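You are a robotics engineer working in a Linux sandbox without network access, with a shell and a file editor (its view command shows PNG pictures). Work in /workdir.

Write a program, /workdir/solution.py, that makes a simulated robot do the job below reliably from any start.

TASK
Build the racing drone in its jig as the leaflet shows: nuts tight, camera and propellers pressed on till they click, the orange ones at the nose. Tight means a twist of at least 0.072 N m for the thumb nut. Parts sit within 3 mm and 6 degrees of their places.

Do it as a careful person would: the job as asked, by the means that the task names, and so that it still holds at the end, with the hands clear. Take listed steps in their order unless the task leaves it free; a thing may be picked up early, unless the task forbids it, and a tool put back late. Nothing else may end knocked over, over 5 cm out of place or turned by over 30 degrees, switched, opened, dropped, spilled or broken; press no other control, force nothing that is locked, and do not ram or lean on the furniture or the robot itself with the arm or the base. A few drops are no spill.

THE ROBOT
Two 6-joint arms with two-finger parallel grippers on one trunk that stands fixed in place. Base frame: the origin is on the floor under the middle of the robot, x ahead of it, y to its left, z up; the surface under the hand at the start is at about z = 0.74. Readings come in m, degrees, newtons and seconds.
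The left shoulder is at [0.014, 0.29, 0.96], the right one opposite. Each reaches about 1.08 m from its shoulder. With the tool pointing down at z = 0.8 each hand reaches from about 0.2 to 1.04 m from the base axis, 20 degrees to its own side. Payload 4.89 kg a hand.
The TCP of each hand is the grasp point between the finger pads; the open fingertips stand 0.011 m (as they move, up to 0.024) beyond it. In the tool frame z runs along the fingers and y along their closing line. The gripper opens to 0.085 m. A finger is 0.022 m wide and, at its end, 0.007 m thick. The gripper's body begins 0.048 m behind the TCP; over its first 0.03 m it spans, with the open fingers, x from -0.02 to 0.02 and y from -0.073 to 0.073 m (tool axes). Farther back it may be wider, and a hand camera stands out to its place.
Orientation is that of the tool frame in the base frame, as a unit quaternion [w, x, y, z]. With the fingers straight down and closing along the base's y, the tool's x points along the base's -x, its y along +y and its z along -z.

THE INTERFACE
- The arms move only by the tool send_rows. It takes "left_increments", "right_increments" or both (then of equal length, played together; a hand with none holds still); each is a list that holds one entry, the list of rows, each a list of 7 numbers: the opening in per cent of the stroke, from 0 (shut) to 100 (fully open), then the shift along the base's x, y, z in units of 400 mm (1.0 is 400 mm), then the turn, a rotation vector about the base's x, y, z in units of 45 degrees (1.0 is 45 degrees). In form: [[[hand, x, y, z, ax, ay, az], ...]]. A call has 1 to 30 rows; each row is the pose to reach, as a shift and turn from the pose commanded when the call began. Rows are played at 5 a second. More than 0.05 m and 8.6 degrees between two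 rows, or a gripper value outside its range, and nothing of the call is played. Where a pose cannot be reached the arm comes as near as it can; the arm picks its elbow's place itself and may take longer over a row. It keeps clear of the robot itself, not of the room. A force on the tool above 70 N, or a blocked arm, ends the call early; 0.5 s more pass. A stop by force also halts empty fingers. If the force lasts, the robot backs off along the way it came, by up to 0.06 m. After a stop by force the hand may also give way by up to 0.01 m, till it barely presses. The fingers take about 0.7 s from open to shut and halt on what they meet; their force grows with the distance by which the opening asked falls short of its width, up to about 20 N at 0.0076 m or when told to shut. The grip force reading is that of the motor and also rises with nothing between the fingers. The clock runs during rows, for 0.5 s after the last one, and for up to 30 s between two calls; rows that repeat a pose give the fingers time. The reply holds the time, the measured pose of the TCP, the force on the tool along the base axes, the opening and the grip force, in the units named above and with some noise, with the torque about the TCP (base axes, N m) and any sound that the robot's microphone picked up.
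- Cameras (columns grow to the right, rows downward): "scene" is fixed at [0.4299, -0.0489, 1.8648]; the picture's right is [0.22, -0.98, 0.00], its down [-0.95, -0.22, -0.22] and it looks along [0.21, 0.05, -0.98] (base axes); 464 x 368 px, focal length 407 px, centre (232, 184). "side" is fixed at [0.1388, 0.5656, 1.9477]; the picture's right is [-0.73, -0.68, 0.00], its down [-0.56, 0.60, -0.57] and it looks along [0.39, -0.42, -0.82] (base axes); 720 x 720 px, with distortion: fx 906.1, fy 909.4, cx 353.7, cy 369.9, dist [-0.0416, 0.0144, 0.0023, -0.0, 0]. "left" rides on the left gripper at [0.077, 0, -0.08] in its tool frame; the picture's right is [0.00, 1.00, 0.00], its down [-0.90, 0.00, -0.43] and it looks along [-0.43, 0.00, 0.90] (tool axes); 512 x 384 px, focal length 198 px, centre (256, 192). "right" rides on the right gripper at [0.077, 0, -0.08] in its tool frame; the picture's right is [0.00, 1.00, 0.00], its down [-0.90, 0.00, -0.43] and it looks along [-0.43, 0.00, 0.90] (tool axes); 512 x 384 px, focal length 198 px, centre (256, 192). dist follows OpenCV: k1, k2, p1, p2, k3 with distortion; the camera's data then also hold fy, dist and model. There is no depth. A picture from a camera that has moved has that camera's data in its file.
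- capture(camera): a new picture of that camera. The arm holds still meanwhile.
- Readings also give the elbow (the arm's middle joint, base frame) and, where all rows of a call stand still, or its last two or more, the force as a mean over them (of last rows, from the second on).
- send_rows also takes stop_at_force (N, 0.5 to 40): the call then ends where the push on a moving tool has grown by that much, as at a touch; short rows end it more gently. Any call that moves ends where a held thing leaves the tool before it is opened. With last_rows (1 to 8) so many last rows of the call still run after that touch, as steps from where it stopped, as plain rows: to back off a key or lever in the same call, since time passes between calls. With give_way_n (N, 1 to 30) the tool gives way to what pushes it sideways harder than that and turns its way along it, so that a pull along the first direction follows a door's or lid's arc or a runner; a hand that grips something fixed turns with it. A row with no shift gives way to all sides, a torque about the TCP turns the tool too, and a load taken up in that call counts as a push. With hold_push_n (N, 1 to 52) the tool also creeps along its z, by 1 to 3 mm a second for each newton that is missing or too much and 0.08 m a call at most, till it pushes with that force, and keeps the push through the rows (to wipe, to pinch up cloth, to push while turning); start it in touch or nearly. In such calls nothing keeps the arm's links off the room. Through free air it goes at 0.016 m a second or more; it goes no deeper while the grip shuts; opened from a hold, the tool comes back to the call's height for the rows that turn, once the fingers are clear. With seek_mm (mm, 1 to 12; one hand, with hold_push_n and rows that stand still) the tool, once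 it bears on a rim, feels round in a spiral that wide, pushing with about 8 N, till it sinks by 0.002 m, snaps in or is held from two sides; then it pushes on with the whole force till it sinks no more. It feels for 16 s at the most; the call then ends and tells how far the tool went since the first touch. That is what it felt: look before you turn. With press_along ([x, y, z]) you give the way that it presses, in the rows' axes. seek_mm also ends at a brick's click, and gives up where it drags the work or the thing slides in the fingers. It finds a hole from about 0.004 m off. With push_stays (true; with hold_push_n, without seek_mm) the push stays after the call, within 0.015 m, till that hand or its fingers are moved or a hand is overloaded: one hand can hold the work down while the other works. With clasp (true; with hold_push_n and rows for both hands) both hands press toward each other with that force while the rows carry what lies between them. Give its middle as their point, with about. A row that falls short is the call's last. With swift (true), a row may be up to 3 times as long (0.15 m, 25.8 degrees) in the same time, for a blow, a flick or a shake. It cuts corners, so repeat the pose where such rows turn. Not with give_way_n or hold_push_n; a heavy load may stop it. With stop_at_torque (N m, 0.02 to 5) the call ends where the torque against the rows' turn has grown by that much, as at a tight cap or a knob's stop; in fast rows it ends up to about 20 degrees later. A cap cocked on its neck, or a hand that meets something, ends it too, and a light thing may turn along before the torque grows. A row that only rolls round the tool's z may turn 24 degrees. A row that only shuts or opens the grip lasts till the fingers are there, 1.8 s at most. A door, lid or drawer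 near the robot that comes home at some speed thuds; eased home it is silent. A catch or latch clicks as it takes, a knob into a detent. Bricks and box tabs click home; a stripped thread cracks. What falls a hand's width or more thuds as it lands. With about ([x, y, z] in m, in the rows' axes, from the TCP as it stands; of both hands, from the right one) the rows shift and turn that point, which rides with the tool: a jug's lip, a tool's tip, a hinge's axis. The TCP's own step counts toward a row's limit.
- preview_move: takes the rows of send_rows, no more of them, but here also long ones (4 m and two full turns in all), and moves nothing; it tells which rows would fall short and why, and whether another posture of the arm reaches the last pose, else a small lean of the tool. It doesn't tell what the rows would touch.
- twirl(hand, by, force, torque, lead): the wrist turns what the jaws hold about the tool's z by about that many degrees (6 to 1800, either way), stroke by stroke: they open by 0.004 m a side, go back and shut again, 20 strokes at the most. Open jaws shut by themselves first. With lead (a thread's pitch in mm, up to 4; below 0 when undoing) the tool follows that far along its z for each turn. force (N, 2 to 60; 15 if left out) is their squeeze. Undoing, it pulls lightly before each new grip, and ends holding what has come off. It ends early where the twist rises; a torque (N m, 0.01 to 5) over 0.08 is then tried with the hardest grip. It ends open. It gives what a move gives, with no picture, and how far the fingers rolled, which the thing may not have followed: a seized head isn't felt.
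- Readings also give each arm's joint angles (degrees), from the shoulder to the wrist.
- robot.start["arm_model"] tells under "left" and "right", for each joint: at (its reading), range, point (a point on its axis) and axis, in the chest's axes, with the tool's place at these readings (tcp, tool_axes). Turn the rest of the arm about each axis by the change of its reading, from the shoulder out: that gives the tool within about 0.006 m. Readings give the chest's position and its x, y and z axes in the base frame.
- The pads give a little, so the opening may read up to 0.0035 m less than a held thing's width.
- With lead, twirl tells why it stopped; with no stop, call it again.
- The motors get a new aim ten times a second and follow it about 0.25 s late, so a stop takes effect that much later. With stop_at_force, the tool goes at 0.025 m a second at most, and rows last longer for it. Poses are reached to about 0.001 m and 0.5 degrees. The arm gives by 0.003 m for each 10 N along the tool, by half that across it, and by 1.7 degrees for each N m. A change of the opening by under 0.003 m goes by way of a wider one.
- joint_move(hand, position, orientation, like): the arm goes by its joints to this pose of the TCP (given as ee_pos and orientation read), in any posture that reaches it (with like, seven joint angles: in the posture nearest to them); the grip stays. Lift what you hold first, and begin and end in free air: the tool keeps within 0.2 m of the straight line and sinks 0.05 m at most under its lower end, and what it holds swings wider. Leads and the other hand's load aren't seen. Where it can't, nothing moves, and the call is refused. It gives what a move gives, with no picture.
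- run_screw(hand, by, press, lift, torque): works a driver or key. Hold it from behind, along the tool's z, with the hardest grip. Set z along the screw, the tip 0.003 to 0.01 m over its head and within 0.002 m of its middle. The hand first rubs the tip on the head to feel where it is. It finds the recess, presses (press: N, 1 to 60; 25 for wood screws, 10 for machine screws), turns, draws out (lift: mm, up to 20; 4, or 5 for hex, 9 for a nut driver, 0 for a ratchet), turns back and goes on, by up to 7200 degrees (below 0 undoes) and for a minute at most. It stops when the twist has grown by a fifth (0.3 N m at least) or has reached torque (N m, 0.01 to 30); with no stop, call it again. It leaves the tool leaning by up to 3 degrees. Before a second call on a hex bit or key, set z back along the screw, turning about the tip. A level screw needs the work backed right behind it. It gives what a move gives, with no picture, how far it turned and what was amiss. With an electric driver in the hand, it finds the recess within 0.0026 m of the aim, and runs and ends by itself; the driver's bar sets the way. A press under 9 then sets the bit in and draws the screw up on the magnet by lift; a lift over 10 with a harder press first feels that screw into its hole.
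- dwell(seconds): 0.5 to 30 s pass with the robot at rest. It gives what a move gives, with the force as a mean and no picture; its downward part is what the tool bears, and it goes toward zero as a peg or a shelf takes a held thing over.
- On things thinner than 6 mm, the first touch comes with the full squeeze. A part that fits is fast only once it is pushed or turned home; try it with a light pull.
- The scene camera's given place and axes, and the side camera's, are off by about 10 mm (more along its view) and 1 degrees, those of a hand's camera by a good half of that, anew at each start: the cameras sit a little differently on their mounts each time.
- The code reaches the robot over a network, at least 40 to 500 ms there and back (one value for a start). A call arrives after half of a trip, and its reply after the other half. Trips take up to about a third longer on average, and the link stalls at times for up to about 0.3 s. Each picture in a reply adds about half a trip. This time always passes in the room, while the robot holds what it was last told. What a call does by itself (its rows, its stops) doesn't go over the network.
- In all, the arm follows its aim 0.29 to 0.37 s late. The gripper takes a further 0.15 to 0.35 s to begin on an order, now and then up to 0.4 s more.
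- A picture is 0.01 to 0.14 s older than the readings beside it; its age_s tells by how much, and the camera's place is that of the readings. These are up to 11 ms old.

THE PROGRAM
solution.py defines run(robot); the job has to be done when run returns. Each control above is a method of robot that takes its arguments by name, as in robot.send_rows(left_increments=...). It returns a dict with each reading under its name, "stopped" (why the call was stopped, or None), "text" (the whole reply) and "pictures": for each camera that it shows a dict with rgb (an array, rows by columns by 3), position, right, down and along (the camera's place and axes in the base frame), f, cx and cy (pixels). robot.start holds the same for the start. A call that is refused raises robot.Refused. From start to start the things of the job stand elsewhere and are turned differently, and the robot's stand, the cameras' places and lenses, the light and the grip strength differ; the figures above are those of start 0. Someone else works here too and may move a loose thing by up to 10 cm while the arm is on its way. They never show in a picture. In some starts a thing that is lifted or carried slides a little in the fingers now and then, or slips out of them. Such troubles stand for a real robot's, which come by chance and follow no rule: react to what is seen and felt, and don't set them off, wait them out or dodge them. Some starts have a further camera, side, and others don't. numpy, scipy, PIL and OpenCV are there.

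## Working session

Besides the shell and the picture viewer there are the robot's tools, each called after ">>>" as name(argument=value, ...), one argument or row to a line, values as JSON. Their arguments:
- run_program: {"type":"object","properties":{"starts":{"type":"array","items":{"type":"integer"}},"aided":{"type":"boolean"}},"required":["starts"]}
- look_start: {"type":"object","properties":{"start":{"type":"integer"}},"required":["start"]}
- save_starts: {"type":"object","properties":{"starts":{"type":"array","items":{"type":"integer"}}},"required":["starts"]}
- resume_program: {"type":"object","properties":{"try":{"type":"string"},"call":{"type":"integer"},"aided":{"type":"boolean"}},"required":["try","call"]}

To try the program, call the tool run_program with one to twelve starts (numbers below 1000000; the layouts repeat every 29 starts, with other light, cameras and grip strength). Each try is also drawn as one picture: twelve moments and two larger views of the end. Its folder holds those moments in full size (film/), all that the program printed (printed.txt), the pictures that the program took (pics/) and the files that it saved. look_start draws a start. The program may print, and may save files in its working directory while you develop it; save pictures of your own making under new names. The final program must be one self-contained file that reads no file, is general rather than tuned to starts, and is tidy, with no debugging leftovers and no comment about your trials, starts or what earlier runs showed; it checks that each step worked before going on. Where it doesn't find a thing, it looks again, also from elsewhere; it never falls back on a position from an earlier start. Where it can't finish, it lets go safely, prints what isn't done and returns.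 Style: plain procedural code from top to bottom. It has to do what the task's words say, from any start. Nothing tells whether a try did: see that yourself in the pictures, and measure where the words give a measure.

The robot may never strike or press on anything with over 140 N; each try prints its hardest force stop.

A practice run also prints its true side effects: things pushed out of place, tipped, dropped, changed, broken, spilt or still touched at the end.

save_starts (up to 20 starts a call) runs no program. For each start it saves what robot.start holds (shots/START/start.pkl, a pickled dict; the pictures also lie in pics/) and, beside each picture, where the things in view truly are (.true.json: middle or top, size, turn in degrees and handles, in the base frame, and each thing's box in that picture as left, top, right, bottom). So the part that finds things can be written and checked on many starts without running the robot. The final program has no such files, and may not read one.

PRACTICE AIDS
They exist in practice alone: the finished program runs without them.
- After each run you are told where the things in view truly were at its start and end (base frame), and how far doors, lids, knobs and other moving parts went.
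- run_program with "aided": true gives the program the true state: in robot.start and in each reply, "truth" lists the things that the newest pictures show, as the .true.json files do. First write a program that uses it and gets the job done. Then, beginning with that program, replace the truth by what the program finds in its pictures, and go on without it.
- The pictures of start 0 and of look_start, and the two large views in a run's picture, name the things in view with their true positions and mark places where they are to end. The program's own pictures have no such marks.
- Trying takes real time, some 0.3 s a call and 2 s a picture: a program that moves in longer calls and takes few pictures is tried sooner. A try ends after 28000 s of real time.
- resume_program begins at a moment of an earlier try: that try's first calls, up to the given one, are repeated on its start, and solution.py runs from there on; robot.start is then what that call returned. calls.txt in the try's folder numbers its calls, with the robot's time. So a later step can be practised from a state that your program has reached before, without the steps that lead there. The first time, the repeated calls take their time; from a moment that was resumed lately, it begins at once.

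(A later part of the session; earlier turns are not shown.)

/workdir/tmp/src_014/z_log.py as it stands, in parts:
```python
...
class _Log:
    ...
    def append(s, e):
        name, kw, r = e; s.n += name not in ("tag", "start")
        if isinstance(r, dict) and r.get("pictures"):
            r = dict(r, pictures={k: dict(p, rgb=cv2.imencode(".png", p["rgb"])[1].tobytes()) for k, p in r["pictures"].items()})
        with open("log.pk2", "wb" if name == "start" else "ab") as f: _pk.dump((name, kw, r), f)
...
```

```bash
cd /workdir; cat src/f_plan.py src/b_shapes.py
```

```text
# ---------------------------------------------------------------- room to work

FIXED, OPENING, TRAVEL_HEIGHT = -1, 9.0, 88.0
MARGINS = ((1.5, np.inf), (3, 22), (6, 8), (11, 2))  # a sideways margin, and the cost of not having it
AROUND = np.array([(np.cos(angle), np.sin(angle)) for angle in np.arange(8) * np.pi / 4])


def draw_relief():
    """Maps the height of all that stands on the table, and which loose part is on top."""
    heights, owners = np.zeros(MAP_SIZE, np.float32), np.full(MAP_SIZE, FIXED, np.int16)
    things = known_things()
    solids = [(apply(thing["frame"], solid["corners"]), max(number - len(things) + len(W["loose"]), FIXED))
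              for number, thing in enumerate(things) for solid in SHAPES[thing["kind"]]["solids"]]
    for corners, owner in sorted(solids, key=lambda solid: solid[0][:, 2].max()):
        outline = cv2.convexHull(np.rint(corners[:, 1::-1] - MAP_CORNER[::-1]).astype(np.int32))
        cv2.fillConvexPoly(heights, outline, corners[:, 2].max() - W["table"])
        cv2.fillConvexPoly(owners, outline, owner)
    owners[W["bench"] > heights] = FIXED
    W.update(heights=np.maximum(heights, W["bench"]), owners=owners, drawn=list(W["loose"]), costs={})


def struck_by(points, margin, part):
    """The owners of all that reaches up to some points, within a sideways margin, but for one part."""
    cells = np.rint(points[:, :2] - MAP_CORNER).astype(int).clip(12, MAP_SIZE - 13)
    (first, left), (last, right) = cells.min(0) - 12, cells.max(0) + 13
    low = points[:, 2] - W["table"] - 0.3 < W["heights"][first:last, left:right].max()
    rows, columns = np.moveaxis(cells[low, None] + np.rint(margin * AROUND).astype(int), -1, 0)
    struck = W["heights"][rows, columns] > points[low, 2:] - W["table"] - 0.3
    return {owner for owner in np.unique(W["owners"][rows, columns][struck])
            if owner == FIXED or W["drawn"][owner] is not part}


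@lru_cache(None)
def hand_points(width):
    """Points on the hand, both shut on a width and opened from it."""
    return np.vstack([skin_of(hand_shape(width + OPENING)), skin_of(shape_of(*hand_shape(width)["solids"][4::4]))])


def overhead(tool, points):
    """The pose above another one, in which points that ride on the tool are at travelling height."""
    return raised(tool, max(0, W["table"] + TRAVEL_HEIGHT - apply(tool, points)[:, 2].min()))


def cost_of_pose(hand, tool, width, part):
    """What it costs to have the hand at a pose, and the loose parts that are in the way there."""
    key = hand, width, id(part), np.rint(tool * 20 + 0.01).astype(int).tobytes()
    if key not in W["costs"]:
        fits = reachable(hand, tool) and reachable(hand, raised(tool, TRAVEL_HEIGHT))
        W["costs"][key] = cost_of_room(apply(tool, hand_points(width)), part) if fits else (np.inf, [])
    return W["costs"][key]


def cost_of_room(points, part):
    for margin, cost in MARGINS:
        owners = struck_by(points, margin, part)
        if owners and cost == np.inf and FIXED not in owners:
            return 150 * len(owners), [W["drawn"][owner] for owner in owners]
        if owners:
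            return cost, []
    return 0, []


def crowding(part, frame, margin, height):
    """The loose parts that would touch a part at a pose, higher up than a height."""
    points = apply(raised(frame, height), SKINS[part["kind"]])
    return [W["drawn"][owner] for owner in struck_by(points, 1, part) | struck_by(points, margin, part)
            if owner != FIXED]


def travel(hand, goal, gap=None):
    """Takes a hand up, across and down to a pose, round the leaflets, with the other hand out of its way."""
    for other in HANDS:
        if other != hand:
            park(other)
    draw_relief()
    load, points = W["load"][hand], hand_points(round(max(W["gap"][hand] - OPENING, 1)))[::3]
    if load:
        points = np.vstack([points, apply(inverse(load["hold"]), SKINS[load["kind"]][::3])])
    ends = [overhead(tool, points) for tool in (W["aim"][hand], goal)]
    for back in (0, 60, 120, 200):
        way = [ends[0], *(pose((-back, 0, 0)) @ end for end in ends if back), ends[1]]
        path = [tool for first, second in zip(way, way[1:]) for tool in line(hand, first, second, 20)]
        if not any(struck_by(apply(raised(tool, -4), points), 3 if back else 8, None)
                   or not reachable(hand, tool) for tool in path[1:-2]):
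            break
    else:
        way = ends
    stops = [tool for tool, before in zip(way + [goal], [W["aim"][hand]] + way) if max(apart(tool, before)) > 0.5]
    if stops or gap is not None:
        glide(hand, *stops, gap=gap)
    return apart(W["tool"][hand], goal)[0] < 10


def view(target, distance, hands=HANDS):
    """A picture of a place, from the handiest pose in reach. Gives None where there is no such pose."""
    draw_relief()
    options = []
    for hand, yaw, pitch in product(hands, range(-150, 180, 30), (0, 15, 30, 45)):
        tool = view_of(target, yaw, distance, pitch)
        if reachable(hand, tool):
            options.append((cost_of_going(hand, tool) + pitch, hand, tool))
    for _, hand, tool in sorted(options, key=lambda option: option[0]):
        if not struck_by(apply(raised(tool, -10), hand_points(76)), 11, None):
            return look(hand) if travel(hand, tool, 85) else None
    return None


# ---------------------------------------------------------------- choosing a grip

ALL_ROUND, FINE_PITCHES = range(0, 360, 15), (0, 8, 16, -8, -16)
GRIPS = {  # the place along the part, the width there, the height of the tips and the hand's yaws
    "arm": [(83, 16, 1.2, (0, 180))],
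    "speed controller": [(0, 42, 1.0, (0, 180))],
    "flight controller": [(0, 38, 1.0, (0, 90, 180, 270))],
    "camera": [(0, 18, 10, (0, 180))],
    "standoff": [(0, 12, 20, ALL_ROUND)],
    "top plate": [(0, 36, 4.2, (0, 180)), (0, 40, 4.2, (90, 270))],
    "nut": [(0, 15, 2.5, ALL_ROUND)],
    "orange propeller": [(0, 14, 9.5, range(0, 360, 30))],
    "teal propeller": [(0, 14, 9.5, range(0, 360, 30))],
}
ROUGH_GRIPS = {"arm": [(125, 26, 11, ALL_ROUND)], "camera": [(-3, 30, 10, ALL_ROUND)]}  # only to shift a part
LYING_GRIPS = {"standoff": [(7, 12, 1.2, (0, 180))]}


@lru_cache(None)
def hold_at(along, width, height, yaw, pitch):
    """The tool's pose in a part's frame. Pitched fingers have their lower corner near the place of the grip."""
    slope = np.radians(pitch)
    ahead = 11 * np.cos(slope) * np.clip(pitch / 25, -0.7, 0.7)
    return (flat(along, 0, 0, yaw) @ pose((ahead, 0, height + 11 * abs(np.sin(slope))), (0, -pitch, 0)) @ DOWN
            @ pose((0, 0, -reach_of_tips(width))))


def holds_on(part, pitches, rough):
    """The ways to hold a part as it lies: a cost, the width and the tool's pose in the part's frame."""
    grips, level = GRIPS[part["kind"]] + ROUGH_GRIPS.get(part["kind"], []) * rough, np.eye(4)
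    if not is_upright(part):
        grips, (x, y, _), axis = LYING_GRIPS[part["kind"]] * rough, middle_of(part), part["frame"][:3, 2]
        heading = np.degrees(np.arctan2(axis[1], axis[0]))
        level = inverse(part["frame"]) @ flat(x, y, corners_of(part)[:, 2].min(), heading)
    return [(abs(pitch) * (1.2 if pitch > 0 else 1.4) + 15 * number * rough, width,
             level @ hold_at(along, width, height, yaw, pitch))
            for number, (along, width, height, yaws) in enumerate(grips) for yaw in yaws for pitch in pitches]


def cost_of_turning(hand, first, second):
    return abs(unwound_yaw(hand, first) - unwound_yaw(hand, second)) / 25


def cost_of_going(hand, tool):
    wrong_side = max(0, (W["jig"][1, 3] - tool[1, 3]) * SIDE[hand])
    return cost_of_turning(hand, W["aim"][hand], tool) + (apart(W["aim"][hand], tool)[0] + 5 * wrong_side) / 150


def cost_of_failures(part, hold):
    """A part that could not be gripped is tried last, and in another way."""
    return sum(10 + 25 * (apart(hold, failed)[1] < 50) for failed in part.get("failures", []))


def best_move(parts, goals, pitches, rough=False):
    """The cheapest way to take one of some parts to one of some poses, or None."""
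    starts = [(cost + cost_of_going(hand, part["frame"] @ hold) + cost_of_failures(part, hold), part, hand, width, hold)
              for part in parts for cost, width, hold in holds_on(part, pitches, rough) for hand in HANDS
              if reachable(hand, part["frame"] @ hold)]
    best = {"cost": np.inf}
    for cost, part, hand, width, hold in sorted(starts, key=lambda start: start[0]):
        if cost >= best["cost"]:
            break
        taking, first = cost_of_pose(hand, part["frame"] @ hold, width, part)
        for goal in goals if cost + taking < best["cost"] else []:
            leaving, second = cost_of_pose(hand, goal @ hold, width, part)
            total = cost + taking + leaving
            if total < best["cost"]:
                total += cost_of_turning(hand, part["frame"] @ hold, goal @ hold)
            if total < best["cost"]:
                best = {"cost": total, "part": part, "hand": hand, "width": width, "hold": hold, "goal": goal,
                        "rough": rough, "in the way": first + second}
    return best if "part" in best else None


def free_spots(part):
    """Poses on the bare table with room all round for a part, those near the jig first."""
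    empty = W["bare"] & (W["heights"].reshape(-1, CELL, W["bare"].shape[1], CELL).max((1, 3)) == 0)
    room = CELL * cv2.distanceTransform(empty.astype(np.uint8), cv2.DIST_L2, 5)
    corners = SHAPES[part["kind"]]["corners"]
    middle = (corners.min(0) + corners.max(0)) / 2 * (1, 1, 0)
    places = CELLS[room > length((corners - middle)[:, :2]).max() + 30]
    handy = (3 * W["jig"][:2, 3] + middle_of(part)[:2]) / 4 - (120, 0)
    spots = []
    while len(places) and len(spots) < 6:
        spots.append(places[length(places - handy).argmin()])
        places = places[length(places - spots[-1]) > 70]
    return [[flat(x, y, W["table"], yaw) @ pose(-middle) for yaw in range(0, 360, 30)] for x, y in spots]


def move_aside(part, seats=None):
    """A move that stands a part on a free spot, if possible one from which it can go to a seat."""
    pitches = (0, 12, 24, 36, 48, 60, -12, -24, -36, -48, -60) if is_upright(part) else (35, -55, 45, -45)
    for goals, _ in product(free_spots(part), range(1 if is_upright(part) else 2)):
        if not is_upright(part):
            part["frame"] = part["frame"] @ pose((0, 0, 29.8), (180, 0, 0))
        move = best_move([part], goals, pitches, rough=True)
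        while move and seats and not best_move([{"kind": part["kind"], "frame": move["goal"]}], seats, FINE_PITCHES):
            goals = without(goals, move["goal"])
            move = best_move([part], goals, pitches, rough=True)
        if move:
            return move
    return None


# ---------------------------------------------------------------- shapes

OTHER, TABLE, UNSEEN, WHITE, GREY, DARK, RED, ORANGE, GOLD, GREEN, TEAL, BLUE, PURPLE, KNOWN = range(14)
UP = np.array([0.0, 0.0, 1.0])


def prism(colour, outline, low, high, edges="all", frame=np.eye(4)):
    """A convex solid: an anticlockwise outline between two heights. Edges tells which of them show crisply."""
    foot = np.c_[outline, np.full(len(outline), float(low))]
    top, along = foot + (high - low) * UP, np.roll(foot, -1, 0) - foot
    out = unit(np.cross(along, UP))
    lines = [(top[i], along[i], out[i], UP) for i in range(len(top)) if edges != "none"]
    if edges == "all":
        lines += [(foot[i], along[i], out[i], -UP) for i in range(len(top))]
        lines += [(foot[i], top[i] - foot[i], out[i], out[i - 1]) for i in range(len(top))]
    marks = []
    for start, run, first, second in lines:
        count = int(np.clip(length(run) / 2.5, 1, 24))
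        marks += [(start + (0.1 + 0.8 * (k + 0.5) / count) * run, unit(run), first, second) for k in range(count)]
    normals = np.vstack([UP, -UP, out])
    solid = {"colour": colour, "corners": np.vstack([foot, top]), "marks": np.reshape(marks, (-1, 4, 3)),
             "faces": np.c_[normals, np.r_[-high, low, -(out * foot).sum(1)]]}
    return moved(solid, frame)


def moved(solid, frame):
    marks = solid["marks"] @ frame[:3, :3].T
    marks[:, 0] += frame[:3, 3]
    return {"colour": solid["colour"], "corners": apply(frame, solid["corners"]), "marks": marks,
            "faces": solid["faces"] @ inverse(frame)}


def box(colour, xs, ys, zs, edges="all", frame=np.eye(4)):
    return prism(colour, [(xs[0], ys[0]), (xs[1], ys[0]), (xs[1], ys[1]), (xs[0], ys[1])], *zs, edges, frame)


def drum(colour, centre, radius, zs, edges="all", frame=np.eye(4)):
    angles = np.arange(16) * np.pi / 8
    return prism(colour, centre + 1.013 * radius * np.c_[np.cos(angles), np.sin(angles)], *zs, edges, frame)


def shape_of(*solids):
    """Solids gathered into arrays. A mark is a point of an edge, the edge's direction and its faces' normals."""
    most = max(len(solid["faces"]) for solid in solids)
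    return {"solids": solids, "colours": np.array([solid["colour"] for solid in solids]),
            "corners": np.vstack([solid["corners"] for solid in solids]),
            "faces": np.array([np.resize(solid["faces"], (most, 4)) for solid in solids]),
            "marks": np.vstack([solid["marks"] for solid in solids]),
            "mark_colours": np.concatenate([[solid["colour"]] * len(solid["marks"]) for solid in solids])}


def cast(shape, eye, rays):
    """How far rays go until they meet a shape, and the colour that they meet."""
    faces = shape["faces"].astype(np.float32)
    slopes = faces[..., :3] @ rays.T.astype(np.float32) + 1e-9
    crossings = -(faces @ np.append(eye, 1).astype(np.float32))[..., None] / slopes
    entry = np.where(slopes < 0, crossings, 0).max(1)
    entry[entry >= np.where(slopes > 0, crossings, np.inf).min(1)] = np.inf
    return entry.min(0), np.where(np.isinf(entry.min(0)), OTHER, shape["colours"][entry.argmin(0)])


def skin_of(shape):
    """Points all over a shape's solids, closer together on the small ones."""
    points = []
    for solid in shape["solids"]:
        foot, top = np.split(solid["corners"], 2)
        step = np.clip(np.ptp(solid["corners"], axis=0).min() / 4, 3.5, 12)
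        ends = np.hstack([foot, top])
        rim = np.vstack([np.linspace(first, second, int(length((second - first)[:3]) / step) + 1, endpoint=False)
                         for first, second in zip(ends, np.roll(ends, -1, 0))])
        points += list(np.linspace(rim[:, :3], rim[:, 3:], int(length(top[0] - foot[0]) / step) + 2))
        rings = int(-(solid["faces"][2:] @ np.append(foot.mean(0), 1)).max() / step)
        points += [ring.reshape(-1, 3) for ring in np.linspace(ends.mean(0), rim, rings + 1, endpoint=False)]
    return np.vstack(points)


def hand_shape(gap):
    """The wrist, the gripper's camera and body and the fingers at an opening, in the tool's frame."""
    tip, pad = reach_of_tips(gap), gap / 2
    solids = [drum(DARK, (0, 0), 46, (-290, -150), "none"), box(DARK, (30, 95), (-23, 23), (-125, -80), "none"),
              drum(DARK, (0, 0), 40, (-150, -78), "none"), box(DARK, (-20, 20), (-32, 32), (-78, -49), "none")]
    for side in (0, 180):
        across = flat(0, 0, 0, side) @ pose(turn=np.full(3, 120 / np.sqrt(3)))
        solids += [box(DARK, (pad, pad + 7), (tip - 38, tip), (-11, 11), "none", across),
                   prism(DARK, [(pad + 6, tip - 48), (pad + 17, tip - 48), (pad + 14, tip - 9), (pad + 6, tip - 6)],
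                         -8, 8, "none", across),
                   prism(DARK, [(8, -72), (20, -78), (pad + 13, tip - 46), (pad + 7, tip - 39), (pad + 2, tip - 44)],
                         -18, 18, "none", across),
                   prism(DARK, [(20, -84), (68, -84), (pad + 33, tip - 48), (pad + 25, tip - 44), (pad + 8, tip - 44)],
                         -13, 13, "none", across)]
    return shape_of(*solids)


def mirrored(side):
    """The outline whose one half is given, about the x axis."""
    return [(x, -y) for x, y in side] + [(x, y) for x, y in side[::-1] if y]


def propeller_shape(colour):
    blade = mirrored([(8, 4.7), (20, 7.8), (34, 8.45), (50, 6.65), (63.4, 2.1)])
    return shape_of(drum(colour, (0, 0), 7.2, (0, 16.6)),
                    *(prism(colour, blade, -0.5, 0.5, frame=flat(0, 0, 4.9, yaw) @ pose(turn=(21, 0, 0)))
                      for yaw in (0, 180)))


EAR = mirrored([(20, 8), (48, 8), (52, 6.9), (55, 4), (56.1, 0)])
SHAPES = {
    "jig": shape_of(box(WHITE, (-107.65, 107.65), (-107.65, 107.65), (0, 6.7), "top"),
                    box(WHITE, (-65, 65), (-48, 48), (0, 21), "none"),
                    *(drum(WHITE, (88.4 * x, 88.4 * y), 11, (0, 24.5), "none") for x, y in CORNERS),
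                    box(DARK, (-42, 42), (-42, 42), (21, 24.5), "none"),
                    box(DARK, (-64, 58), (-16, 16), (21, 24.5), "none"),
                    box(ORANGE, (-63.4, -38.2), (-12.6, 12.6), (24.5, 31.7), "top"),
                    box(DARK, (-60.4, -41.2), (-9.6, 9.6), (24.5, 31.8), "none"),
                    *(drum(GREY, (15.25 * x, 15.25 * y), 1.5, (24.5, 54.5), "none") for x, y in CORNERS),
                    *(drum(GREY, (34 * x, 34 * y), 2, (24.5, 72.5), "none") for x, y in CORNERS)),
    "arm": shape_of(box(DARK, (13.8, 115), (-7.9, 7.9), (0, 5)), box(GOLD, (56.8, 60.4), (-3.4, 3.4), (5, 8.2)),
                    drum(DARK, (125, 0), 15.3, (0, 8)), drum(DARK, (125, 0), 13, (8, 21), "none"),
                    drum(GREY, (125, 0), 12.7, (21, 24.9), "top"), drum(GREY, (125, 0), 2.5, (24.9, 34), "none")),
    "speed controller": shape_of(box(DARK, (-21, 21), (-21, 21), (0, 3), "none"),
                                 box(GOLD, (21, 40.6), (-7.7, 7.7), (1.4, 7.9)),
                                 box(BLUE, (-19.9, 20.6), (-11.6, 11.6), (3, 7.2)),
                                 box(BLUE, (-11, 11), (-20.6, 20.6), (3, 6.6)),
                                 *(drum(DARK, (15.25 * x, 15.25 * y), 3.3, (3, 9), "none") for x, y in CORNERS)),
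    "flight controller": shape_of(box(GREEN, (-19, 19), (-19, 19), (0, 3), "none"),
                                  box(DARK, (-14, 7), (-7.5, 7.5), (3, 8.8), "none"),
                                  prism(WHITE, [(-13.7, 0), (-3.8, -6.9), (-3.8, 6.9)], 8.8, 9),
                                  box(WHITE, (-3.8, 6.3), (-2.6, 2.6), (8.8, 9)),
                                  box(WHITE, (12.9, 18.3), (-8.1, 8.1), (8.3, 8.5)),
                                  box(WHITE, (-7, 7), (13.3, 18.7), (8.3, 8.5)),
                                  box(GREY, (-7, 7), (-18.7, -13.3), (8.3, 8.5), "none"),
                                  *(drum(DARK, (15.25 * x, 15.25 * y), 3.3, (3, 9), "none") for x, y in CORNERS)),
    "camera": shape_of(box(RED, (-9.1, 9.1), (-9.1, 9.1), (0, 23.8)),
                       drum(DARK, (0, 0), 6.4, (9.1, 17.8), frame=pose((0, 0, 15.9), (0, -90, 0)))),
    "standoff": shape_of(drum(PURPLE, (0, 0), 5.75, (0.2, 29.6))),
    "top plate": shape_of(box(DARK, (-48, 48), (-19.1, 19.1), (0, 3)),
                          box(GREY, (-20, 20), (-17.8, 17.8), (3, 9.1), "top"),
                          *(prism(DARK, EAR, 0, 3, frame=flat(0, 0, 0, yaw)) for yaw in (45, 135, 225, 315))),
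    "nut": shape_of(drum(GOLD, (0, 0), 7.35, (0.7, 9.4))),
    "orange propeller": propeller_shape(ORANGE),
    "teal propeller": propeller_shape(TEAL),
}
WINDINGS = shape_of(drum(ORANGE, (0, 0), 11.1, (-0.3, -0.2)))  # of the motor under a propeller
SKINS = {kind: skin_of(shape) for kind, shape in SHAPES.items()}
```

```bash
cd /workdir; cat runs/017_start20/out.txt | cut -c1-220; ls runs/017_start20 | head -30; ls shots/0 shots/0/pics; head -c 1500 shots/0/pics/*scene.true.json
```

```text
motors start        rel [-2.5 -1.9 -3.2 -2.9] frame [ 0.27 -1.1   1.16] top [0.47 0.5  0.13]
MOVE nut right final 11 [ 761.65 -277.83  739.3     0.  ] tool [ 0.  0. -0.] -> [700.79  53.97 803.7   15.02] [15.02  0.   -0.  ]
  examine nut [0.88 0.88] [ 762.01 -277.85  739.3     0.  ] 0.87 moved [ 0.36 -0.02  0.  ] raw 0.0
  examine nut [0.86 0.86] [ 762.07 -277.53  739.3     0.  ] 0.88 moved [0.06 0.32 0.  ] raw 0.9
  #298 t=577.3 r=2 shut: err [-0.77 -0.07 -0.27] F [ 0.2  0.4 -0.4] T [0.0, -0.02, -0.02] gap 14.4
  load False [-0.06 -0.1  -0.25] [ 0.   -0.16  0.09] 1.0 px 0.38
  load True [-0.22  0.    0.43] [ 0.01  0.29 -0.01] 0.89 px 0.17
  #307 t=592.4 r=2 settled: err [ 0.45 -0.07 -0.1 ] F [ 0.2 -0.2  0.5] T [-0.02, 0.02, -0.03] gap 14.4
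  #308 t=595.4 r=17 touch 0.3 side [ 0.35 -0.17]: err [0. 0. 0.] F [0.4 0.4 0.5] T [-0.01, 0.01, -0.03] gap 14.0 stopped in row 11 (right hand): FORCE
motors slipped on   rel [-2.2 -2.2 -3.1 -2.7] frame [-0.16 -0.96  1.22] top [0.2  0.27 0.23]
   axis off [ 0.25 -0.27 -0.2 ]
  #315 t=612.0 r=40 stroke [700.1  53.9 830.6]: err [ 0.05  0.13 -0.6 ] F [ 0.   0.8 -0.1] T [0.01, -0.02, 0.02] gap 13.9
motors stroke 1     rel [-3.6 -3.2 -3.8 -1.4] frame [-0.33 -1.15  1.56] top [0.22 0.21 0.49]
   axis off [ 0.25  0.43 -0.1 ]
  #322 t=631.9 r=58 stroke [700.2  54.  830.6]: err [ 0.15  0.23 -0.6 ] F [-0.4  0.2 -0.5] T [0.01, -0.02, -0.03] gap 13.9
  #323 t=640.1 r=54 stroke [699.9  54.1 830.7]: err [-0.15  0.33 -0.5 ] F [ 0.2  0.2 -0.1] T [-0.02, 0.04, -0.02] gap 13.9
motors stroke 3     rel [-3.4 -3.  -3.7 -0.1] frame [ 0.01 -1.09  1.51] top [0.52 0.04 0.49]
   axis off [-0.05  0.03 -0.4 ]
  #330 t=659.9 r=32 stroke [700.1  54.3 830.6]: err [ 0.05  0.53 -0.6 ] F [-1.1 -0.7 -0.7] T [0.0, -0.04, 0.01] gap 14.1
  #331 t=668.0 r=48 stroke [700.3  53.8 830.7]: err [ 0.25  0.03 -0.5 ] F [ 0.  -0.6 -0.1] T [0.03, -0.05, 0.02] gap 14.1
  #332 t=676.2 r=43 stroke [700.3  54.2 830.9]: err [ 0.25  0.43 -0.3 ] F [-0.1  0.9  0.5] T [0.05, 0.01, 0.04] gap 14.1
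motors stroke 6     rel [-0.6 -0.5 -1.4  3. ] frame [-0.13 -1.23  0.32] top [0.42 0.07 0.5 ]
   axis off [ 0.05 -0.57 -0.1 ]
  #339 t=696.0 r=37 stroke [700.6  54.1 830.9]: err [ 0.55  0.33 -0.3 ] F [-0.5  0.3  0.6] T [0.02, 0.0, 0.0] gap 14.9
  #340 t=701.8 r=10 stroke [700.2  53.9 831.2]: err [0. 0. 0.] F [-0.6  0.2  0. ] T [-0.03, 0.01, 0.06] gap 14.7 stopped in row 19 (right hand): the torque grew by the amount asked; the commanded pose is now the measured
motors stroke 8     rel [-4.2 -6.1 -2.6 -1. ] frame [ 0.14 -0.49  0.71] top [ 0.42 -0.12 -1.49]
   axis off [ 0.35 -0.07  0.3 ]
  #348 t=729.6 r=34 twirl: err [0. 0. 0.] F [0.5 0.1 0.3] T [0.02, 0.02, -0.03] gap 22.9 fingers rolled: 0.0 strokes: 2 stopped: the twist at the wrist rose to the torque asked for
motors twirl        rel [-2.9 -4.6 -0.7  0.6] frame [-0.   -1.34 -0.  ] top [ 0.2  -0.03 -1.42]
  seated [ 0.16 -0.79  0.   -0.11] 0.73 0.78
MOVE nut right final 11 [ 772.31 -318.72  739.3     0.  ] tool [ 0.  0. -0.] -> [632.79  53.94 803.7  -14.98] [-14.98  -0.    -0.  ]
  examine nut [0.89 0.89] [ 772.5  -318.49  739.3     0.  ] 0.88 moved [0.2  0.22 0.  ] raw 0.0
  examine nut [0.88 0.88] [ 772.5  -318.21  739.3     0.  ] 0.87 moved [-0.    0.28  0.  ] raw 0.5
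  #362 t=752.4 r=2 shut: err [-0.3  -0.29  0.23] F [-0.5  0.  -0.7] T [0.02, -0.02, 0.02] gap 14.5
  load False [-0.19 -0.08 -0.26] [ 0.01 -0.24  0.03] 1.0 px 0.53
  load True [ 0.55 -0.07 -0.21] [ 0.01 -0.32  0.04] 0.78 px 0.49
  #370 t=765.8 r=2 settled: err [ 0.1  -0.32 -0.1 ] F [ 1.  -0.9 -0.2] T [0.0, -0.01, 0.02] gap 14.5
  #371 t=767.9 r=4 touch 5.3 side [ 0.2  -0.12]: err [0. 0. 0.] F [0.2 0.6 0.5] T [0.01, 0.0, -0.01] gap 14.5 stopped in row 6 (right hand): FORCE
  #372 t=775.9 r=35 seek 0.4 side [ 0.2  -0.52]: err [0. 0. 0.] F [0.3 1.5 0.6] T [0.01, -0.01, -0.01] gap 14.0 the right tool went since the first touch: [0.0002, -0.0003, -0.005] stopped in row 3 (right hand): it sank 
motors slipped on   rel [-2.2 -3.1 -3.   0.8] frame [ 0.42 -1.07  0.77] top [ 0.52 -1.06 -0.41]
   axis off [-0.2  -0.22 -0.1 ]
  #379 t=792.5 r=19 stroke [632.2  53.7 830.7]: err [-0.3  -0.32 -1.  ] F [ 0.1 -0.3  0. ] T [-0.01, 0.04, 0.01] gap 14.7
motors stroke 1     rel [-0.9 -1.8 -0.4  2.4] frame [-0.33 -1.36  0.04] top [-0.    0.22 -0.63]
   axis off [-0.3   0.08 -0.4 ]
  #386 t=813.8 r=22 stroke [633.1  53.6 830.9]: err [ 0.6  -0.42 -0.8 ] F [ 1.3  0.6 -0.4] T [0.0, 0.02, 0.02] gap 14.6
  #387 t=821.9 r=22 stroke [632.9  54.1 831.6]: err [ 0.4   0.08 -0.1 ] F [ 1.   0.  -0.2] T [0.0, 0.03, 0.03] gap 14.6
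motors stroke 3     rel [-3.6 -4.2 -3.6 -0.3] frame [ 0.21 -0.99  1.3 ] top [ 0.48 -0.34 -0.66]
   axis off [ 0.5   0.18 -0.4 ]
  #394 t=842.7 r=28 stroke [632.9  53.4 830.9]: err [ 0.4  -0.62 -0.8 ] F [-0.3  0.2  0.2] T [0.02, 0.0, 0.0] gap 14.2
  #395 t=850.9 r=36 stroke [632.5  54.1 830.6]: err [ 0.    0.08 -1.1 ] F [0.8 0.1 0.2] T [0.0, -0.01, -0.01] gap 14.2
  #396 t=858.8 r=34 stroke [632.9  53.8 830.6]: err [ 0.4  -0.22 -1.1 ] F [-0.9  0.  -0.1] T [-0.03, 0.0, 0.02] gap 14.2
motors stroke 6     rel [-4.1 -5.  -5.9 -1.5] frame [ 0.45 -0.9   1.91] top [ 0.56 -0.21 -0.39]
   axis off [-0.1   0.08 -0.2 ]
  #403 t=878.9 r=29 stroke [632.8  53.8 831.4]: err [ 0.3  -0.22 -0.3 ] F [ 1.4 -0.1  0.4] T [0.03, 0.01, 0.1] gap 15.0
  #404 t=884.9 r=17 stroke [632.8  54.4 831.3]: err [0. 0. 0.] F [-0.1  0.7  0.3] T [0.0, 0.02, -0.07] gap 13.9 stopped in row 19 (right hand): the torque grew by the amount asked; the commanded pose is now the measured 
motors stroke 8     rel [-2.8 -3.3 -5.3 -0.1] frame [ 0.43 -1.04  0.55] top [ 0.32 -0.87 -1.12]
   axis off [-0.2  -0.52 -0.1 ]
  #412 t=913.1 r=49 twirl: err [0. 0. 0.] F [ 0.2 -0.3  0.9] T [0.03, 0.01, 0.03] gap 23.0 fingers rolled: 20.0 strokes: 2 stopped: the twist at the wrist rose to the torque asked for
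motors twirl        rel [4.1 3.6 1.7 6.8] frame [ 0.37 -0.02 -1.22] top [ 0.32 -0.68  0.49]
  seated [ 0.79 -0.28  0.   -0.04] 0.95 0.77
The drone is built.
calls.txt
film
film.png
log.pk2
out.txt
pics
printed.txt
solution.py
shots/0:
pics
start.pkl

shots/0/pics:
000_left.json
000_left.png
000_left.true.json
000_right.json
000_right.png
000_right.true.json
000_scene.json
000_scene.png
000_scene.true.json
000_side.json
000_side.png
000_side.true.json
{"time_s": 0.0, "things": [{"name": "motor arm", "centre": [0.512, 0.198, 0.757], "size": [0.126, 0.031, 0.034], "yaw": -40.0, "tilt": 0, "foot_top_z": [0.74, 0.774], "box": [142, 221, 174, 246]}, {"name": "motor arm", "centre": [0.931, 0.011, 0.757], "size": [0.126, 0.031, 0.034], "yaw": 73.0, "tilt": 0, "foot_top_z": [0.74, 0.774], "box": [232, 92, 272, 119]}, {"name": "motor arm", "centre": [0.541, 0.053, 0.757], "size": [0.126, 0.031, 0.034], "yaw": 119.0, "tilt": 0, "foot_top_z": [0.74, 0.774], "box": [184, 225, 230, 246]}, {"name": "motor arm", "centre": [0.83, 0.197, 0.757], "size": [0.126, 0.031, 0.034], "yaw": -99.0, "tilt": 0, "foot_top_z": [0.74, 0.774], "box": [161, 116, 203, 137]}, {"name": "speed controller", "centre": [0.595, 0.331, 0.744], "size": [0.042, 0.062, 0.009], "yaw": -158.0, "tilt": 0, "foot_top_z": [0.74, 0.749], "box": [103, 187, 119, 203]}, {"name": "flight controller", "centre": [0.749, 0.29, 0.744], "size": [0.038, 0.038, 0.009], "yaw": -82.0, "tilt": 0, "foot_top_z": [0.74, 0.749], "box": [136, 139, 151, 153]}, {"name": "standoff", "centre": [0.755, -0.493, 0.755], "size": [0.012, 0.012, 0.03], "yaw": 158.0, "tilt": 0, "foot_top_z": [0.74, 0.77], "box": [415, 198, 424, 204]}, {"name": "standoff", "centre": [0.916, -0.085, 0.755], "size": [0.012, 0.012, 0.03], "yaw": 137.0, "tilt": 0, "foot_top_z":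 [0.74, 0.77]}, {"name": "standoff", "centre": [0.759, -0.407, 0.755], "size": [0.012, 0.012, 0.03], "yaw": -163.0, "tilt": 0, "foot_top_z": [0.74, 0.
```

```bash
cd /workdir; ls start0/pics; cat dev/t20.py; ls dev; ls tmp | head -80
```

```text
000_left.json
000_left.png
000_right.json
000_right.png
000_scene.json
000_scene.png
000_side.json
000_side.png
import sys; sys.path.insert(0,'/workdir/dev')
from sol import *
def pics(run):
    cks=sorted(glob.glob(f'/workdir/runs/{run}/ck*.pkl'),key=lambda f:int(f.split('ck')[-1][:-4]))
    return resume_at(run,run+'/'+os.path.basename(cks[0])[:-4])
if __name__=='__main__':
  for run in sys.argv[1:]:
    P=pics(run); print(run)
    last={}
    seated=[p['n'] for p in P if p['tag']=='seated arm']
    for k,yaw in enumerate((-45,45,-135,135)):
        seat=W['jig']@flat(0,0,0,yaw)@flat(125,0,49.8); o=[]
        for p in P:
            if p['n']<seated[k] or 'propeller' in str(p['tag']): continue
            px=pixels_of(p,apply(seat,WINDINGS['corners'])); s=seat[:3,3]-lens_at(p)[:3,3]
            if (colours_at(p,px)==UNSEEN).any() or length(s)>260 or length(s[:2])>-s[2]*0.9: continue
            f,_,met=fit([p],WINDINGS,seat,(3,3,0,0,0,0),spans=(7,5,3,2,2))
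            if met>0.7: d=(inverse(seat)@f)[:2,3]; o.append(f"{p['n']}{p['hand'][0]}:{str(p['tag']).replace('seated ','S.').replace('load ','L.')[:6]} {d[1]:.1f}")
        print(' ',yaw,' | '.join(o))
again.py
cal5.py
calls.py
dims.py
dims2.py
dims3.py
f_base.py
f_jig.py
fitdev.py
geo.py
lg.py
lib0.py
logs.py
mock.py
mont.py
pics.py
sol.py
t1.py
t10.py
t2.py
t20.py
t21.py
t22.py
t23.py
t24.py
t25.py
t26.py
t27.py
t28.py
t29.py
t3.py
t30.py
t31.py
t32.py
t33.py
t4.py
t5.py
t6.py
t7.py
t8.py
t9.py
v1.py
v2.py
v3.py
v4.py
W0.pkl
W1.pkl
W10.pkl
W14.pkl
W19.pkl
W23.pkl
W27.pkl
W3.pkl
W4.pkl
W9.pkl
a.png
a.txt
b.png
b.txt
c.png
cal5.pkl
load_013_start11.pkl
load_013_start12.pkl
load_013_start13.pkl
load_013_start15.pkl
load_013_start16.pkl
load_013_start17.pkl
load_013_start2.pkl
load_013_start3.pkl
load_013_start5.pkl
load_013_start6.pkl
load_013_start7.pkl
load_013_start8.pkl
m
m0.png
m1.png
old_pictures.py
p.png
par1.pkl
seat.pkl
solution_013.py
src_013
src_014
tab.py
tab2.py
whole.py
```

```bash
cd /workdir; python3 - <<'E'
import glob,re
for f in sorted(glob.glob('runs/01[346]_*/out.txt')):
    n=0;o=[]
    for l in open(f):
        if ' stroke ' in l and l.startswith('  #'):
            n+=1
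            m=re.search(r'stopped in row (\d+)',l)
            if m: o.append(f"{n}/{m.group(1)}")
        if ' twirl ' in l:
            m=re.search(r'rolled: ([-\d.]+) strokes: (\d+)',l); o.append(f"[{n} {m.group(1)},{m.group(2)}]" if m else '?'); n=0
    print(f.split('/')[1],*o)
E
cat src/c_sight.py
```

```text
013_start11
013_start12 7/30 [7 7.0,2] 7/30 [7 0.0,2] 7/29 [7 16.0,2] 7/30 [7 7.0,2]
013_start13 7/29 [7 38.0,2] 7/29 [7 8.0,2] 7/30 [7 8.0,2] 7/30 [7 7.0,2]
013_start15
013_start16 7/29 [7 39.0,2] 7/30 [7 9.0,2] 7/30 [7 9.0,2] 7/30 [7 1.0,2]
013_start17
013_start2
013_start3 8/29 [8 40.0,2] 7/29 [7 10.0,2] 7/29 [7 10.0,2] 7/29 [7 17.0,2]
013_start5 7/28 [7 9.0,2] 7/30 [7 9.0,2] 7/29 [7 9.0,2] 7/30 [7 16.0,2]
013_start6 7/30 [7 17.0,2] 7/30 [7 9.0,2] 7/28 [7 39.0,2] 7/30 [7 1.0,2]
013_start7 7/29 [7 10.0,2] 7/30 [7 9.0,2] 7/29 [7 9.0,2] 7/30 [7 9.0,2]
013_start8 7/29 [7 9.0,2] 7/28 [7 9.0,2] 7/29 [7 16.0,2] 7/30 [7 17.0,2]
014_start18 7/30 [7 1.0,2] 7/30 [7 9.0,2] 7/28 [7 9.0,2] 7/30 [7 1.0,2]
014_start20 7/28 [7 8.0,2] 7/30 [7 8.0,2] 7/29 [7 8.0,2] 7/29 [7 16.0,2]
014_start21 7/30 [7 8.0,2] 7/30 [7 16.0,2] 7/29 [7 16.0,2] 7/30 [7 8.0,2]
014_start22
014_start24 7/28 [7 39.0,2] 7/29 [7 9.0,2] 7/30 [7 17.0,2] 7/29 [7 1.0,2]
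014_start25 7/30 [7 8.0,2] 7/30 [7 8.0,2] 7/30 [7 7.0,2] 7/30 [7 0.0,2]
014_start26 7/30 [7 9.0,2] 7/29 [7 16.0,2] 7/29 [7 16.0,2] 7/30 [7 9.0,2]
014_start28 7/29 [7 9.0,2] 7/30 [7 9.0,2] 7/29 [7 39.0,2] 7/30 [7 16.0,2]
014_start43 7/29 [7 9.0,2] 7/29 [7 9.0,2] 7/30 [7 9.0,2] 7/30 [7 8.0,2]
014_start48 7/28 [7 16.0,2] 7/29 [7 16.0,2] 7/30 [7 39.0,2] 7/29 [7 9.0,2]
014_start52
014_start56
016_start47 7/30 [7 8.0,2] 7/29 [7 7.0,2] 7/28 [7 38.0,2] 7/30 [7 1.0,2]
016_start51 7/29 [7 8.0,2] 7/29 [7 8.0,2] 7/29 [7 16.0,2] 7/30 [7 8.0,2]
016_start72 7/30 [7 8.0,2] 7/30 [7 16.0,2] 7/30 [7 8.0,2] 7/29 [7 8.0,2]
016_start81 7/30 [7 16.0,2] 7/30 [7 8.0,2] 7/30 [7 16.0,2] 7/30 [7 0.0,2]


# ---------------------------------------------------------------- pictures

TABLE_RGB = np.array([112.0, 134.0, 154.0])
HUES = {RED: (-20, 12, 0.55, 35), ORANGE: (12, 35, 0.62, 70), GOLD: (35, 64, 0.55, 35), GREEN: (90, 168, 0.35, 25),
        TEAL: (168, 192, 0.6, 60), BLUE: (198, 230, 0.68, 55), PURPLE: (236, 300, 0.38, 30)}
GLARES = {GOLD: (35, 64, 0.22, 250), TEAL: (168, 195, 0.25, 140)}
CHANNELS = {WHITE: (0.8, 0, 0), GREY: (0.8, 0, 0), DARK: (1.2, 0, -1.7), RED: (1, -1, 0), ORANGE: (0.7, 0, -0.7),
            GOLD: (0.35, 0.35, -1), GREEN: (-0.4, 1, -1.2), TEAL: (-0.9, 1.2, -0.4), BLUE: (-1.2, 0, 0.8),
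            PURPLE: (0.6, -1.6, 0.6)}


def hue_saturation_value(rgb):
    hue, saturation, value = cv2.split(cv2.cvtColor(rgb.astype(np.float32), cv2.COLOR_RGB2HSV))
    return (hue + 40) % 360 - 40, saturation, value


def colours_of(rgb):
    """Sorts the pixels of a balanced picture by colour."""
    hue, saturation, value = hue_saturation_value(rgb)
    colours = np.full(hue.shape, OTHER, np.uint8)
    colours[saturation < 0.22] = GREY
    colours[(saturation < 0.22) & (value > 165)] = WHITE
    colours[(value < 55) | ((saturation < 0.3) & (value < 80))] = DARK
    colours[(hue > 188) & (hue < 228) & (saturation > 0.13 + 0.2 * np.clip(1.5 - value / 80, 0, 1))
            & (saturation < 0.6) & (value > 55)] = TABLE
    for colour, (first, last, least_saturation, least_value) in [*HUES.items(), *GLARES.items()]:
        colours[(hue >= first) & (hue < last) & (saturation > least_saturation) & (value > least_value)] = colour
    return colours


def picture_of(hand, shot):
    """A hand camera's shot with its colours balanced on the table's, and the fingers masked."""
    turn = Rotation.from_matrix(np.array([shot["right"], shot["down"], shot["along"]]).T).as_rotvec(degrees=True)
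    given, read = pose(1000 * np.array(shot["position"]), turn), W["tool"][hand] @ LENS
    W["offsets"][hand].append(np.r_[given[:3, 3] - read[:3, 3], turn_of(given @ inverse(read))])
    hue, saturation, value = hue_saturation_value(shot["rgb"])
    table = shot["rgb"][(hue > 180) & (hue < 235) & (saturation > 0.08) & (saturation < 0.55) & (value > 70)]
    if len(table) > 8000:
        W["tint"][hand] = np.percentile(table, 60, axis=0)
    rgb = (shot["rgb"] * TABLE_RGB / W["tint"][hand]).astype(np.float32)
    picture = {"hand": hand, "given": given, "rgb": rgb, "colours": colours_of(rgb), "f": shot["f"],
               "centre": np.array([shot["cx"], shot["cy"]]) - 0.5}
    fingers = hand_shape(W["gap"][hand])["solids"][3:]
    picture["colours"][covered(picture, fingers, tool_at(picture), 1 if hand in W["sighted"] else 16)] = UNSEEN
    return picture


def look(hand):
    return picture_of(hand, W["robot"].capture(camera=hand)["pictures"][hand])


def tool_at(picture):
    """Where the tool stood for a picture. The camera's data are finer than the readings but have a steady offset."""
    if picture.get("offsets") != len(W["offsets"][picture["hand"]]):
        offset = np.mean(W["offsets"][picture["hand"]], axis=0)
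        lens = pose(turn=-offset[3:]) @ picture["given"]
        lens[:3, 3] = picture["given"][:3, 3] - offset[:3]
        picture.update(tool=lens @ inverse(LENS), offsets=len(W["offsets"][picture["hand"]]))
    return picture["tool"]


def lens_at(picture):
    return tool_at(picture) @ LENS @ W["mount"][picture["hand"]]


def view_of(target, yaw, distance, pitch=0.0):
    """The tool pose whose camera has a target at a distance, in the free part of its picture."""
    tool = flat(0, 0, 0, yaw) @ pose(turn=(0, -pitch, 0)) @ DOWN
    return pose(target - apply(tool, LENS[:3, 3] + distance * np.array([-0.2, 0, 0.98]))) @ tool


def pixels_of(picture, points, lens=None):
    seen = apply(inverse(lens_at(picture) if lens is None else lens), points)
    return seen[..., :2] / np.maximum(seen[..., 2:], 5) * picture["f"] + picture["centre"]


def rays_of(picture, pixels):
    rays = np.insert((np.asarray(pixels) - picture["centre"]) / picture["f"], 2, 1, axis=-1)
    return unit(rays) @ lens_at(picture)[:3, :3].T


def point_at(picture, pixel, height):
    """The point at a height that shows at a pixel."""
    eye, ray = lens_at(picture)[:3, 3], rays_of(picture, pixel)
    return eye + ray * (height - eye[2]) / min(ray[2], -0.05)


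def colours_at(picture, pixels):
    rows, columns = picture["colours"].shape
    column, row = np.moveaxis(np.rint(pixels).astype(int), -1, 0)
    inside = (column >= 0) & (column < columns) & (row >= 0) & (row < rows)
    return np.where(inside, picture["colours"][row.clip(0, rows - 1), column.clip(0, columns - 1)], UNSEEN)


def covered(picture, solids, frame, margin):
    """The pixels that solids at a pose cover, with a margin."""
    mask = np.zeros(picture["colours"].shape, np.uint8)
    for solid in solids:
        corners = pixels_of(picture, apply(frame, solid["corners"])).clip(-5000, 5000)
        cv2.fillConvexPoly(mask, cv2.convexHull(np.rint(corners).astype(np.int32)), 1)
    return cv2.dilate(mask, np.ones((2 * margin + 1, 2 * margin + 1))) > 0


# ---------------------------------------------------------------- finding a shape in pictures

def votes_for(colour):
    """How each colour seen speaks for a place that should have a colour."""
    votes = np.full(13, -0.3, np.float32)
    votes[[TABLE, UNSEEN, OTHER]] = 0 if colour == GREY else -1, 0, 0.2
    akin = {DARK: [GREY], GREY: [WHITE, DARK, ORANGE], WHITE: [GREY], GREEN: [DARK, GREY, OTHER, BLUE],
            BLUE: [DARK], GOLD: [ORANGE], PURPLE: [DARK], RED: [DARK]}
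    votes[akin.get(colour, [])] = 0.8 if colour == GREEN else 0.5
    votes[colour] = 1
    return votes


def likeness(picture, shape, frame, spread=0.0):
    """How well a picture shows a shape at a pose, slid sideways by up to spread. Gives the score and that pose."""
    corners = apply(frame, shape["corners"])
    outline, eye, middle = pixels_of(picture, corners), lens_at(picture)[:3, 3], corners.mean(0)
    step = max(np.ptp(outline, axis=0).max() / 32, 0.8)
    slack = int(np.ceil(spread * picture["f"] / length(middle - eye) / step))
    axes = [np.arange(-4 - slack, np.ptp(side) // step + 5 + slack) * step + side.min() for side in outline.T]
    grid = np.stack(np.meshgrid(*axes), axis=-1)
    inner = grid[slack:grid.shape[0] - slack, slack:grid.shape[1] - slack]
    rays = rays_of(picture, inner.reshape(-1, 2)) @ frame[:3, :3]
    wanted = cast(shape, apply(inverse(frame), eye), rays)[1].reshape(inner.shape[:2])
    seen, body = colours_at(picture, grid), (wanted != OTHER).astype(np.uint8)
    rim = cv2.dilate(body, np.ones((9, 9))) > cv2.dilate(body, np.ones((5, 5)))
    present = [colour for colour in np.unique(wanted) if colour != OTHER]
    if not present:
        return -1.0, frame
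    main = max(present, key=lambda colour: (wanted == colour).sum())
    pairs = [(votes_for(colour)[seen], wanted == colour) for colour in present]
    pairs.append((votes_for(main).clip(0)[seen], rim * -(body.sum() / rim.sum())))
    scores = sum(cv2.matchTemplate(image.astype(np.float32), mask.astype(np.float32), cv2.TM_CCORR)
                 for image, mask in pairs)
    row, column = np.unravel_index(scores.argmax(), scores.shape)
    shifted = pixels_of(picture, middle) + step * (np.array([column, row]) - slack)
    return scores.max() / body.sum(), pose(point_at(picture, shifted, middle[2]) - middle) @ frame


def edges_of(picture, shape, frame, lens, span):
    """Seeks a shape's outline within span pixels. Gives its points, where they were found and the way across."""
    eye = apply(inverse(frame), lens[:3, 3])
    facing = np.einsum("nij,nj->ni", shape["marks"][:, 2:], eye - shape["marks"][:, 0]) > 0
    outline = facing[:, 0] != facing[:, 1]
    (points, along, first, second), colours = shape["marks"][outline].swapaxes(0, 1), shape["mark_colours"][outline]
    outside = points + 0.3 * unit(first + second)
    depth, behind = cast(shape, eye, unit(outside - eye))
    pixels, ahead, beside = (pixels_of(picture, apply(frame, at), lens) for at in (points, points + along, outside))
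    along = unit(ahead - pixels)
    across = along[:, ::-1] * (1, -1)
    across *= np.sign(((beside - pixels) * across).sum(1))[:, None]
    steps = np.arange(-span - 1, span + 1.01, 0.5)
    probes = (pixels[:, None, None] + steps[:, None, None] * across[:, None, None]
              + np.array([-1, 0, 1])[:, None] * along[:, None, None])
    rgb = np.stack([map_coordinates(picture["rgb"][..., k], [probes[..., 1], probes[..., 0]], order=1).mean(2)
                    for k in range(3)], axis=-1)
    profile = np.einsum("nsk,nk->ns", rgb, np.reshape([CHANNELS[colour] for colour in colours], (-1, 3)))
    fall = profile[:, :-2] - profile[:, 2:]
    fall, steps = (fall[:, :-2] + 2 * fall[:, 1:-1] + fall[:, 2:]) / 4, steps[2:-2]
    peak = (fall * np.exp(-0.5 * (steps / span) ** 2)).argmax(1)
    before, top, after = (fall[np.arange(len(peak)), np.clip(peak + k, 0, len(steps) - 1)] for k in (-1, 0, 1))
    offset = steps[peak] + np.clip(0.25 * (before - after) / np.minimum(before - 2 * top + after, -1e-6), -0.5, 0.5)
    found = pixels + offset[:, None] * across
    visible = (depth > length(points - eye) - 0.3) & (behind != colours)
    visible &= (colours_at(picture, found + across) != UNSEEN) & (colours_at(picture, pixels) != UNSEEN)
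    good = visible & (top > 6) & (peak > 0) & (peak < len(steps) - 1)
    return points[good], found[good], across[good], visible.sum()


def fit(pictures, shape, frame, freedom, axes=None, spans=(4, 2.5, 2, 2)):
    """Lays a shape's outline on the edges in pictures. Freedom tells how far it may shift along and turn about the
    axes and, with six more numbers, how far the camera may on its mount. Gives the pose, the change of the mount
    and the share of the outline that was met."""
    axes = pose(apply(frame, shape["corners"]).mean(0)) if axes is None else axes
    freedom = np.pad(np.array(freedom, float), (0, 12 - len(freedom)))
    free, change = np.eye(12)[freedom > 0] * freedom, np.zeros(12)
    lenses = [lens_at(picture) for picture in pictures]

    def poses(change):
        return axes @ pose(change[:3], change[3:6]) @ inverse(axes) @ frame, pose(change[6:9], change[9:])

    def misses(change):
        placed, mount = poses(change)
        return np.concatenate([((pixels_of(picture, apply(placed, points), lens @ mount) - found) * across).sum(1)
                               for picture, lens, (points, found, across, _) in zip(pictures, lenses, edges)])

    for span in spans:
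        placed, mount = poses(change)
        edges = [edges_of(picture, shape, placed, lens @ mount, span) for picture, lens in zip(pictures, lenses)]
        miss = misses(change)
        slopes = np.array([(misses(change + 1e-4 * way) - miss) / 1e-4 for way in free]).T
        so_far, step = change[freedom > 0] / freedom[freedom > 0], np.zeros(len(free))
        for scale in (3, 2, 1, 1, 1, 1):
            weights = 2 / (1 + ((miss + slopes @ step) / (scale * max(0.3, span / 8))) ** 2)
            step = -np.linalg.solve((slopes.T * weights) @ slopes + np.eye(len(free)),
                                    slopes.T @ (weights * miss) + so_far)
        change = change + step @ free
    met = (np.abs(miss + slopes @ step) < 0.8).sum() / max(sum(edge[3] for edge in edges), 8)
    return (*poses(change), met)
```

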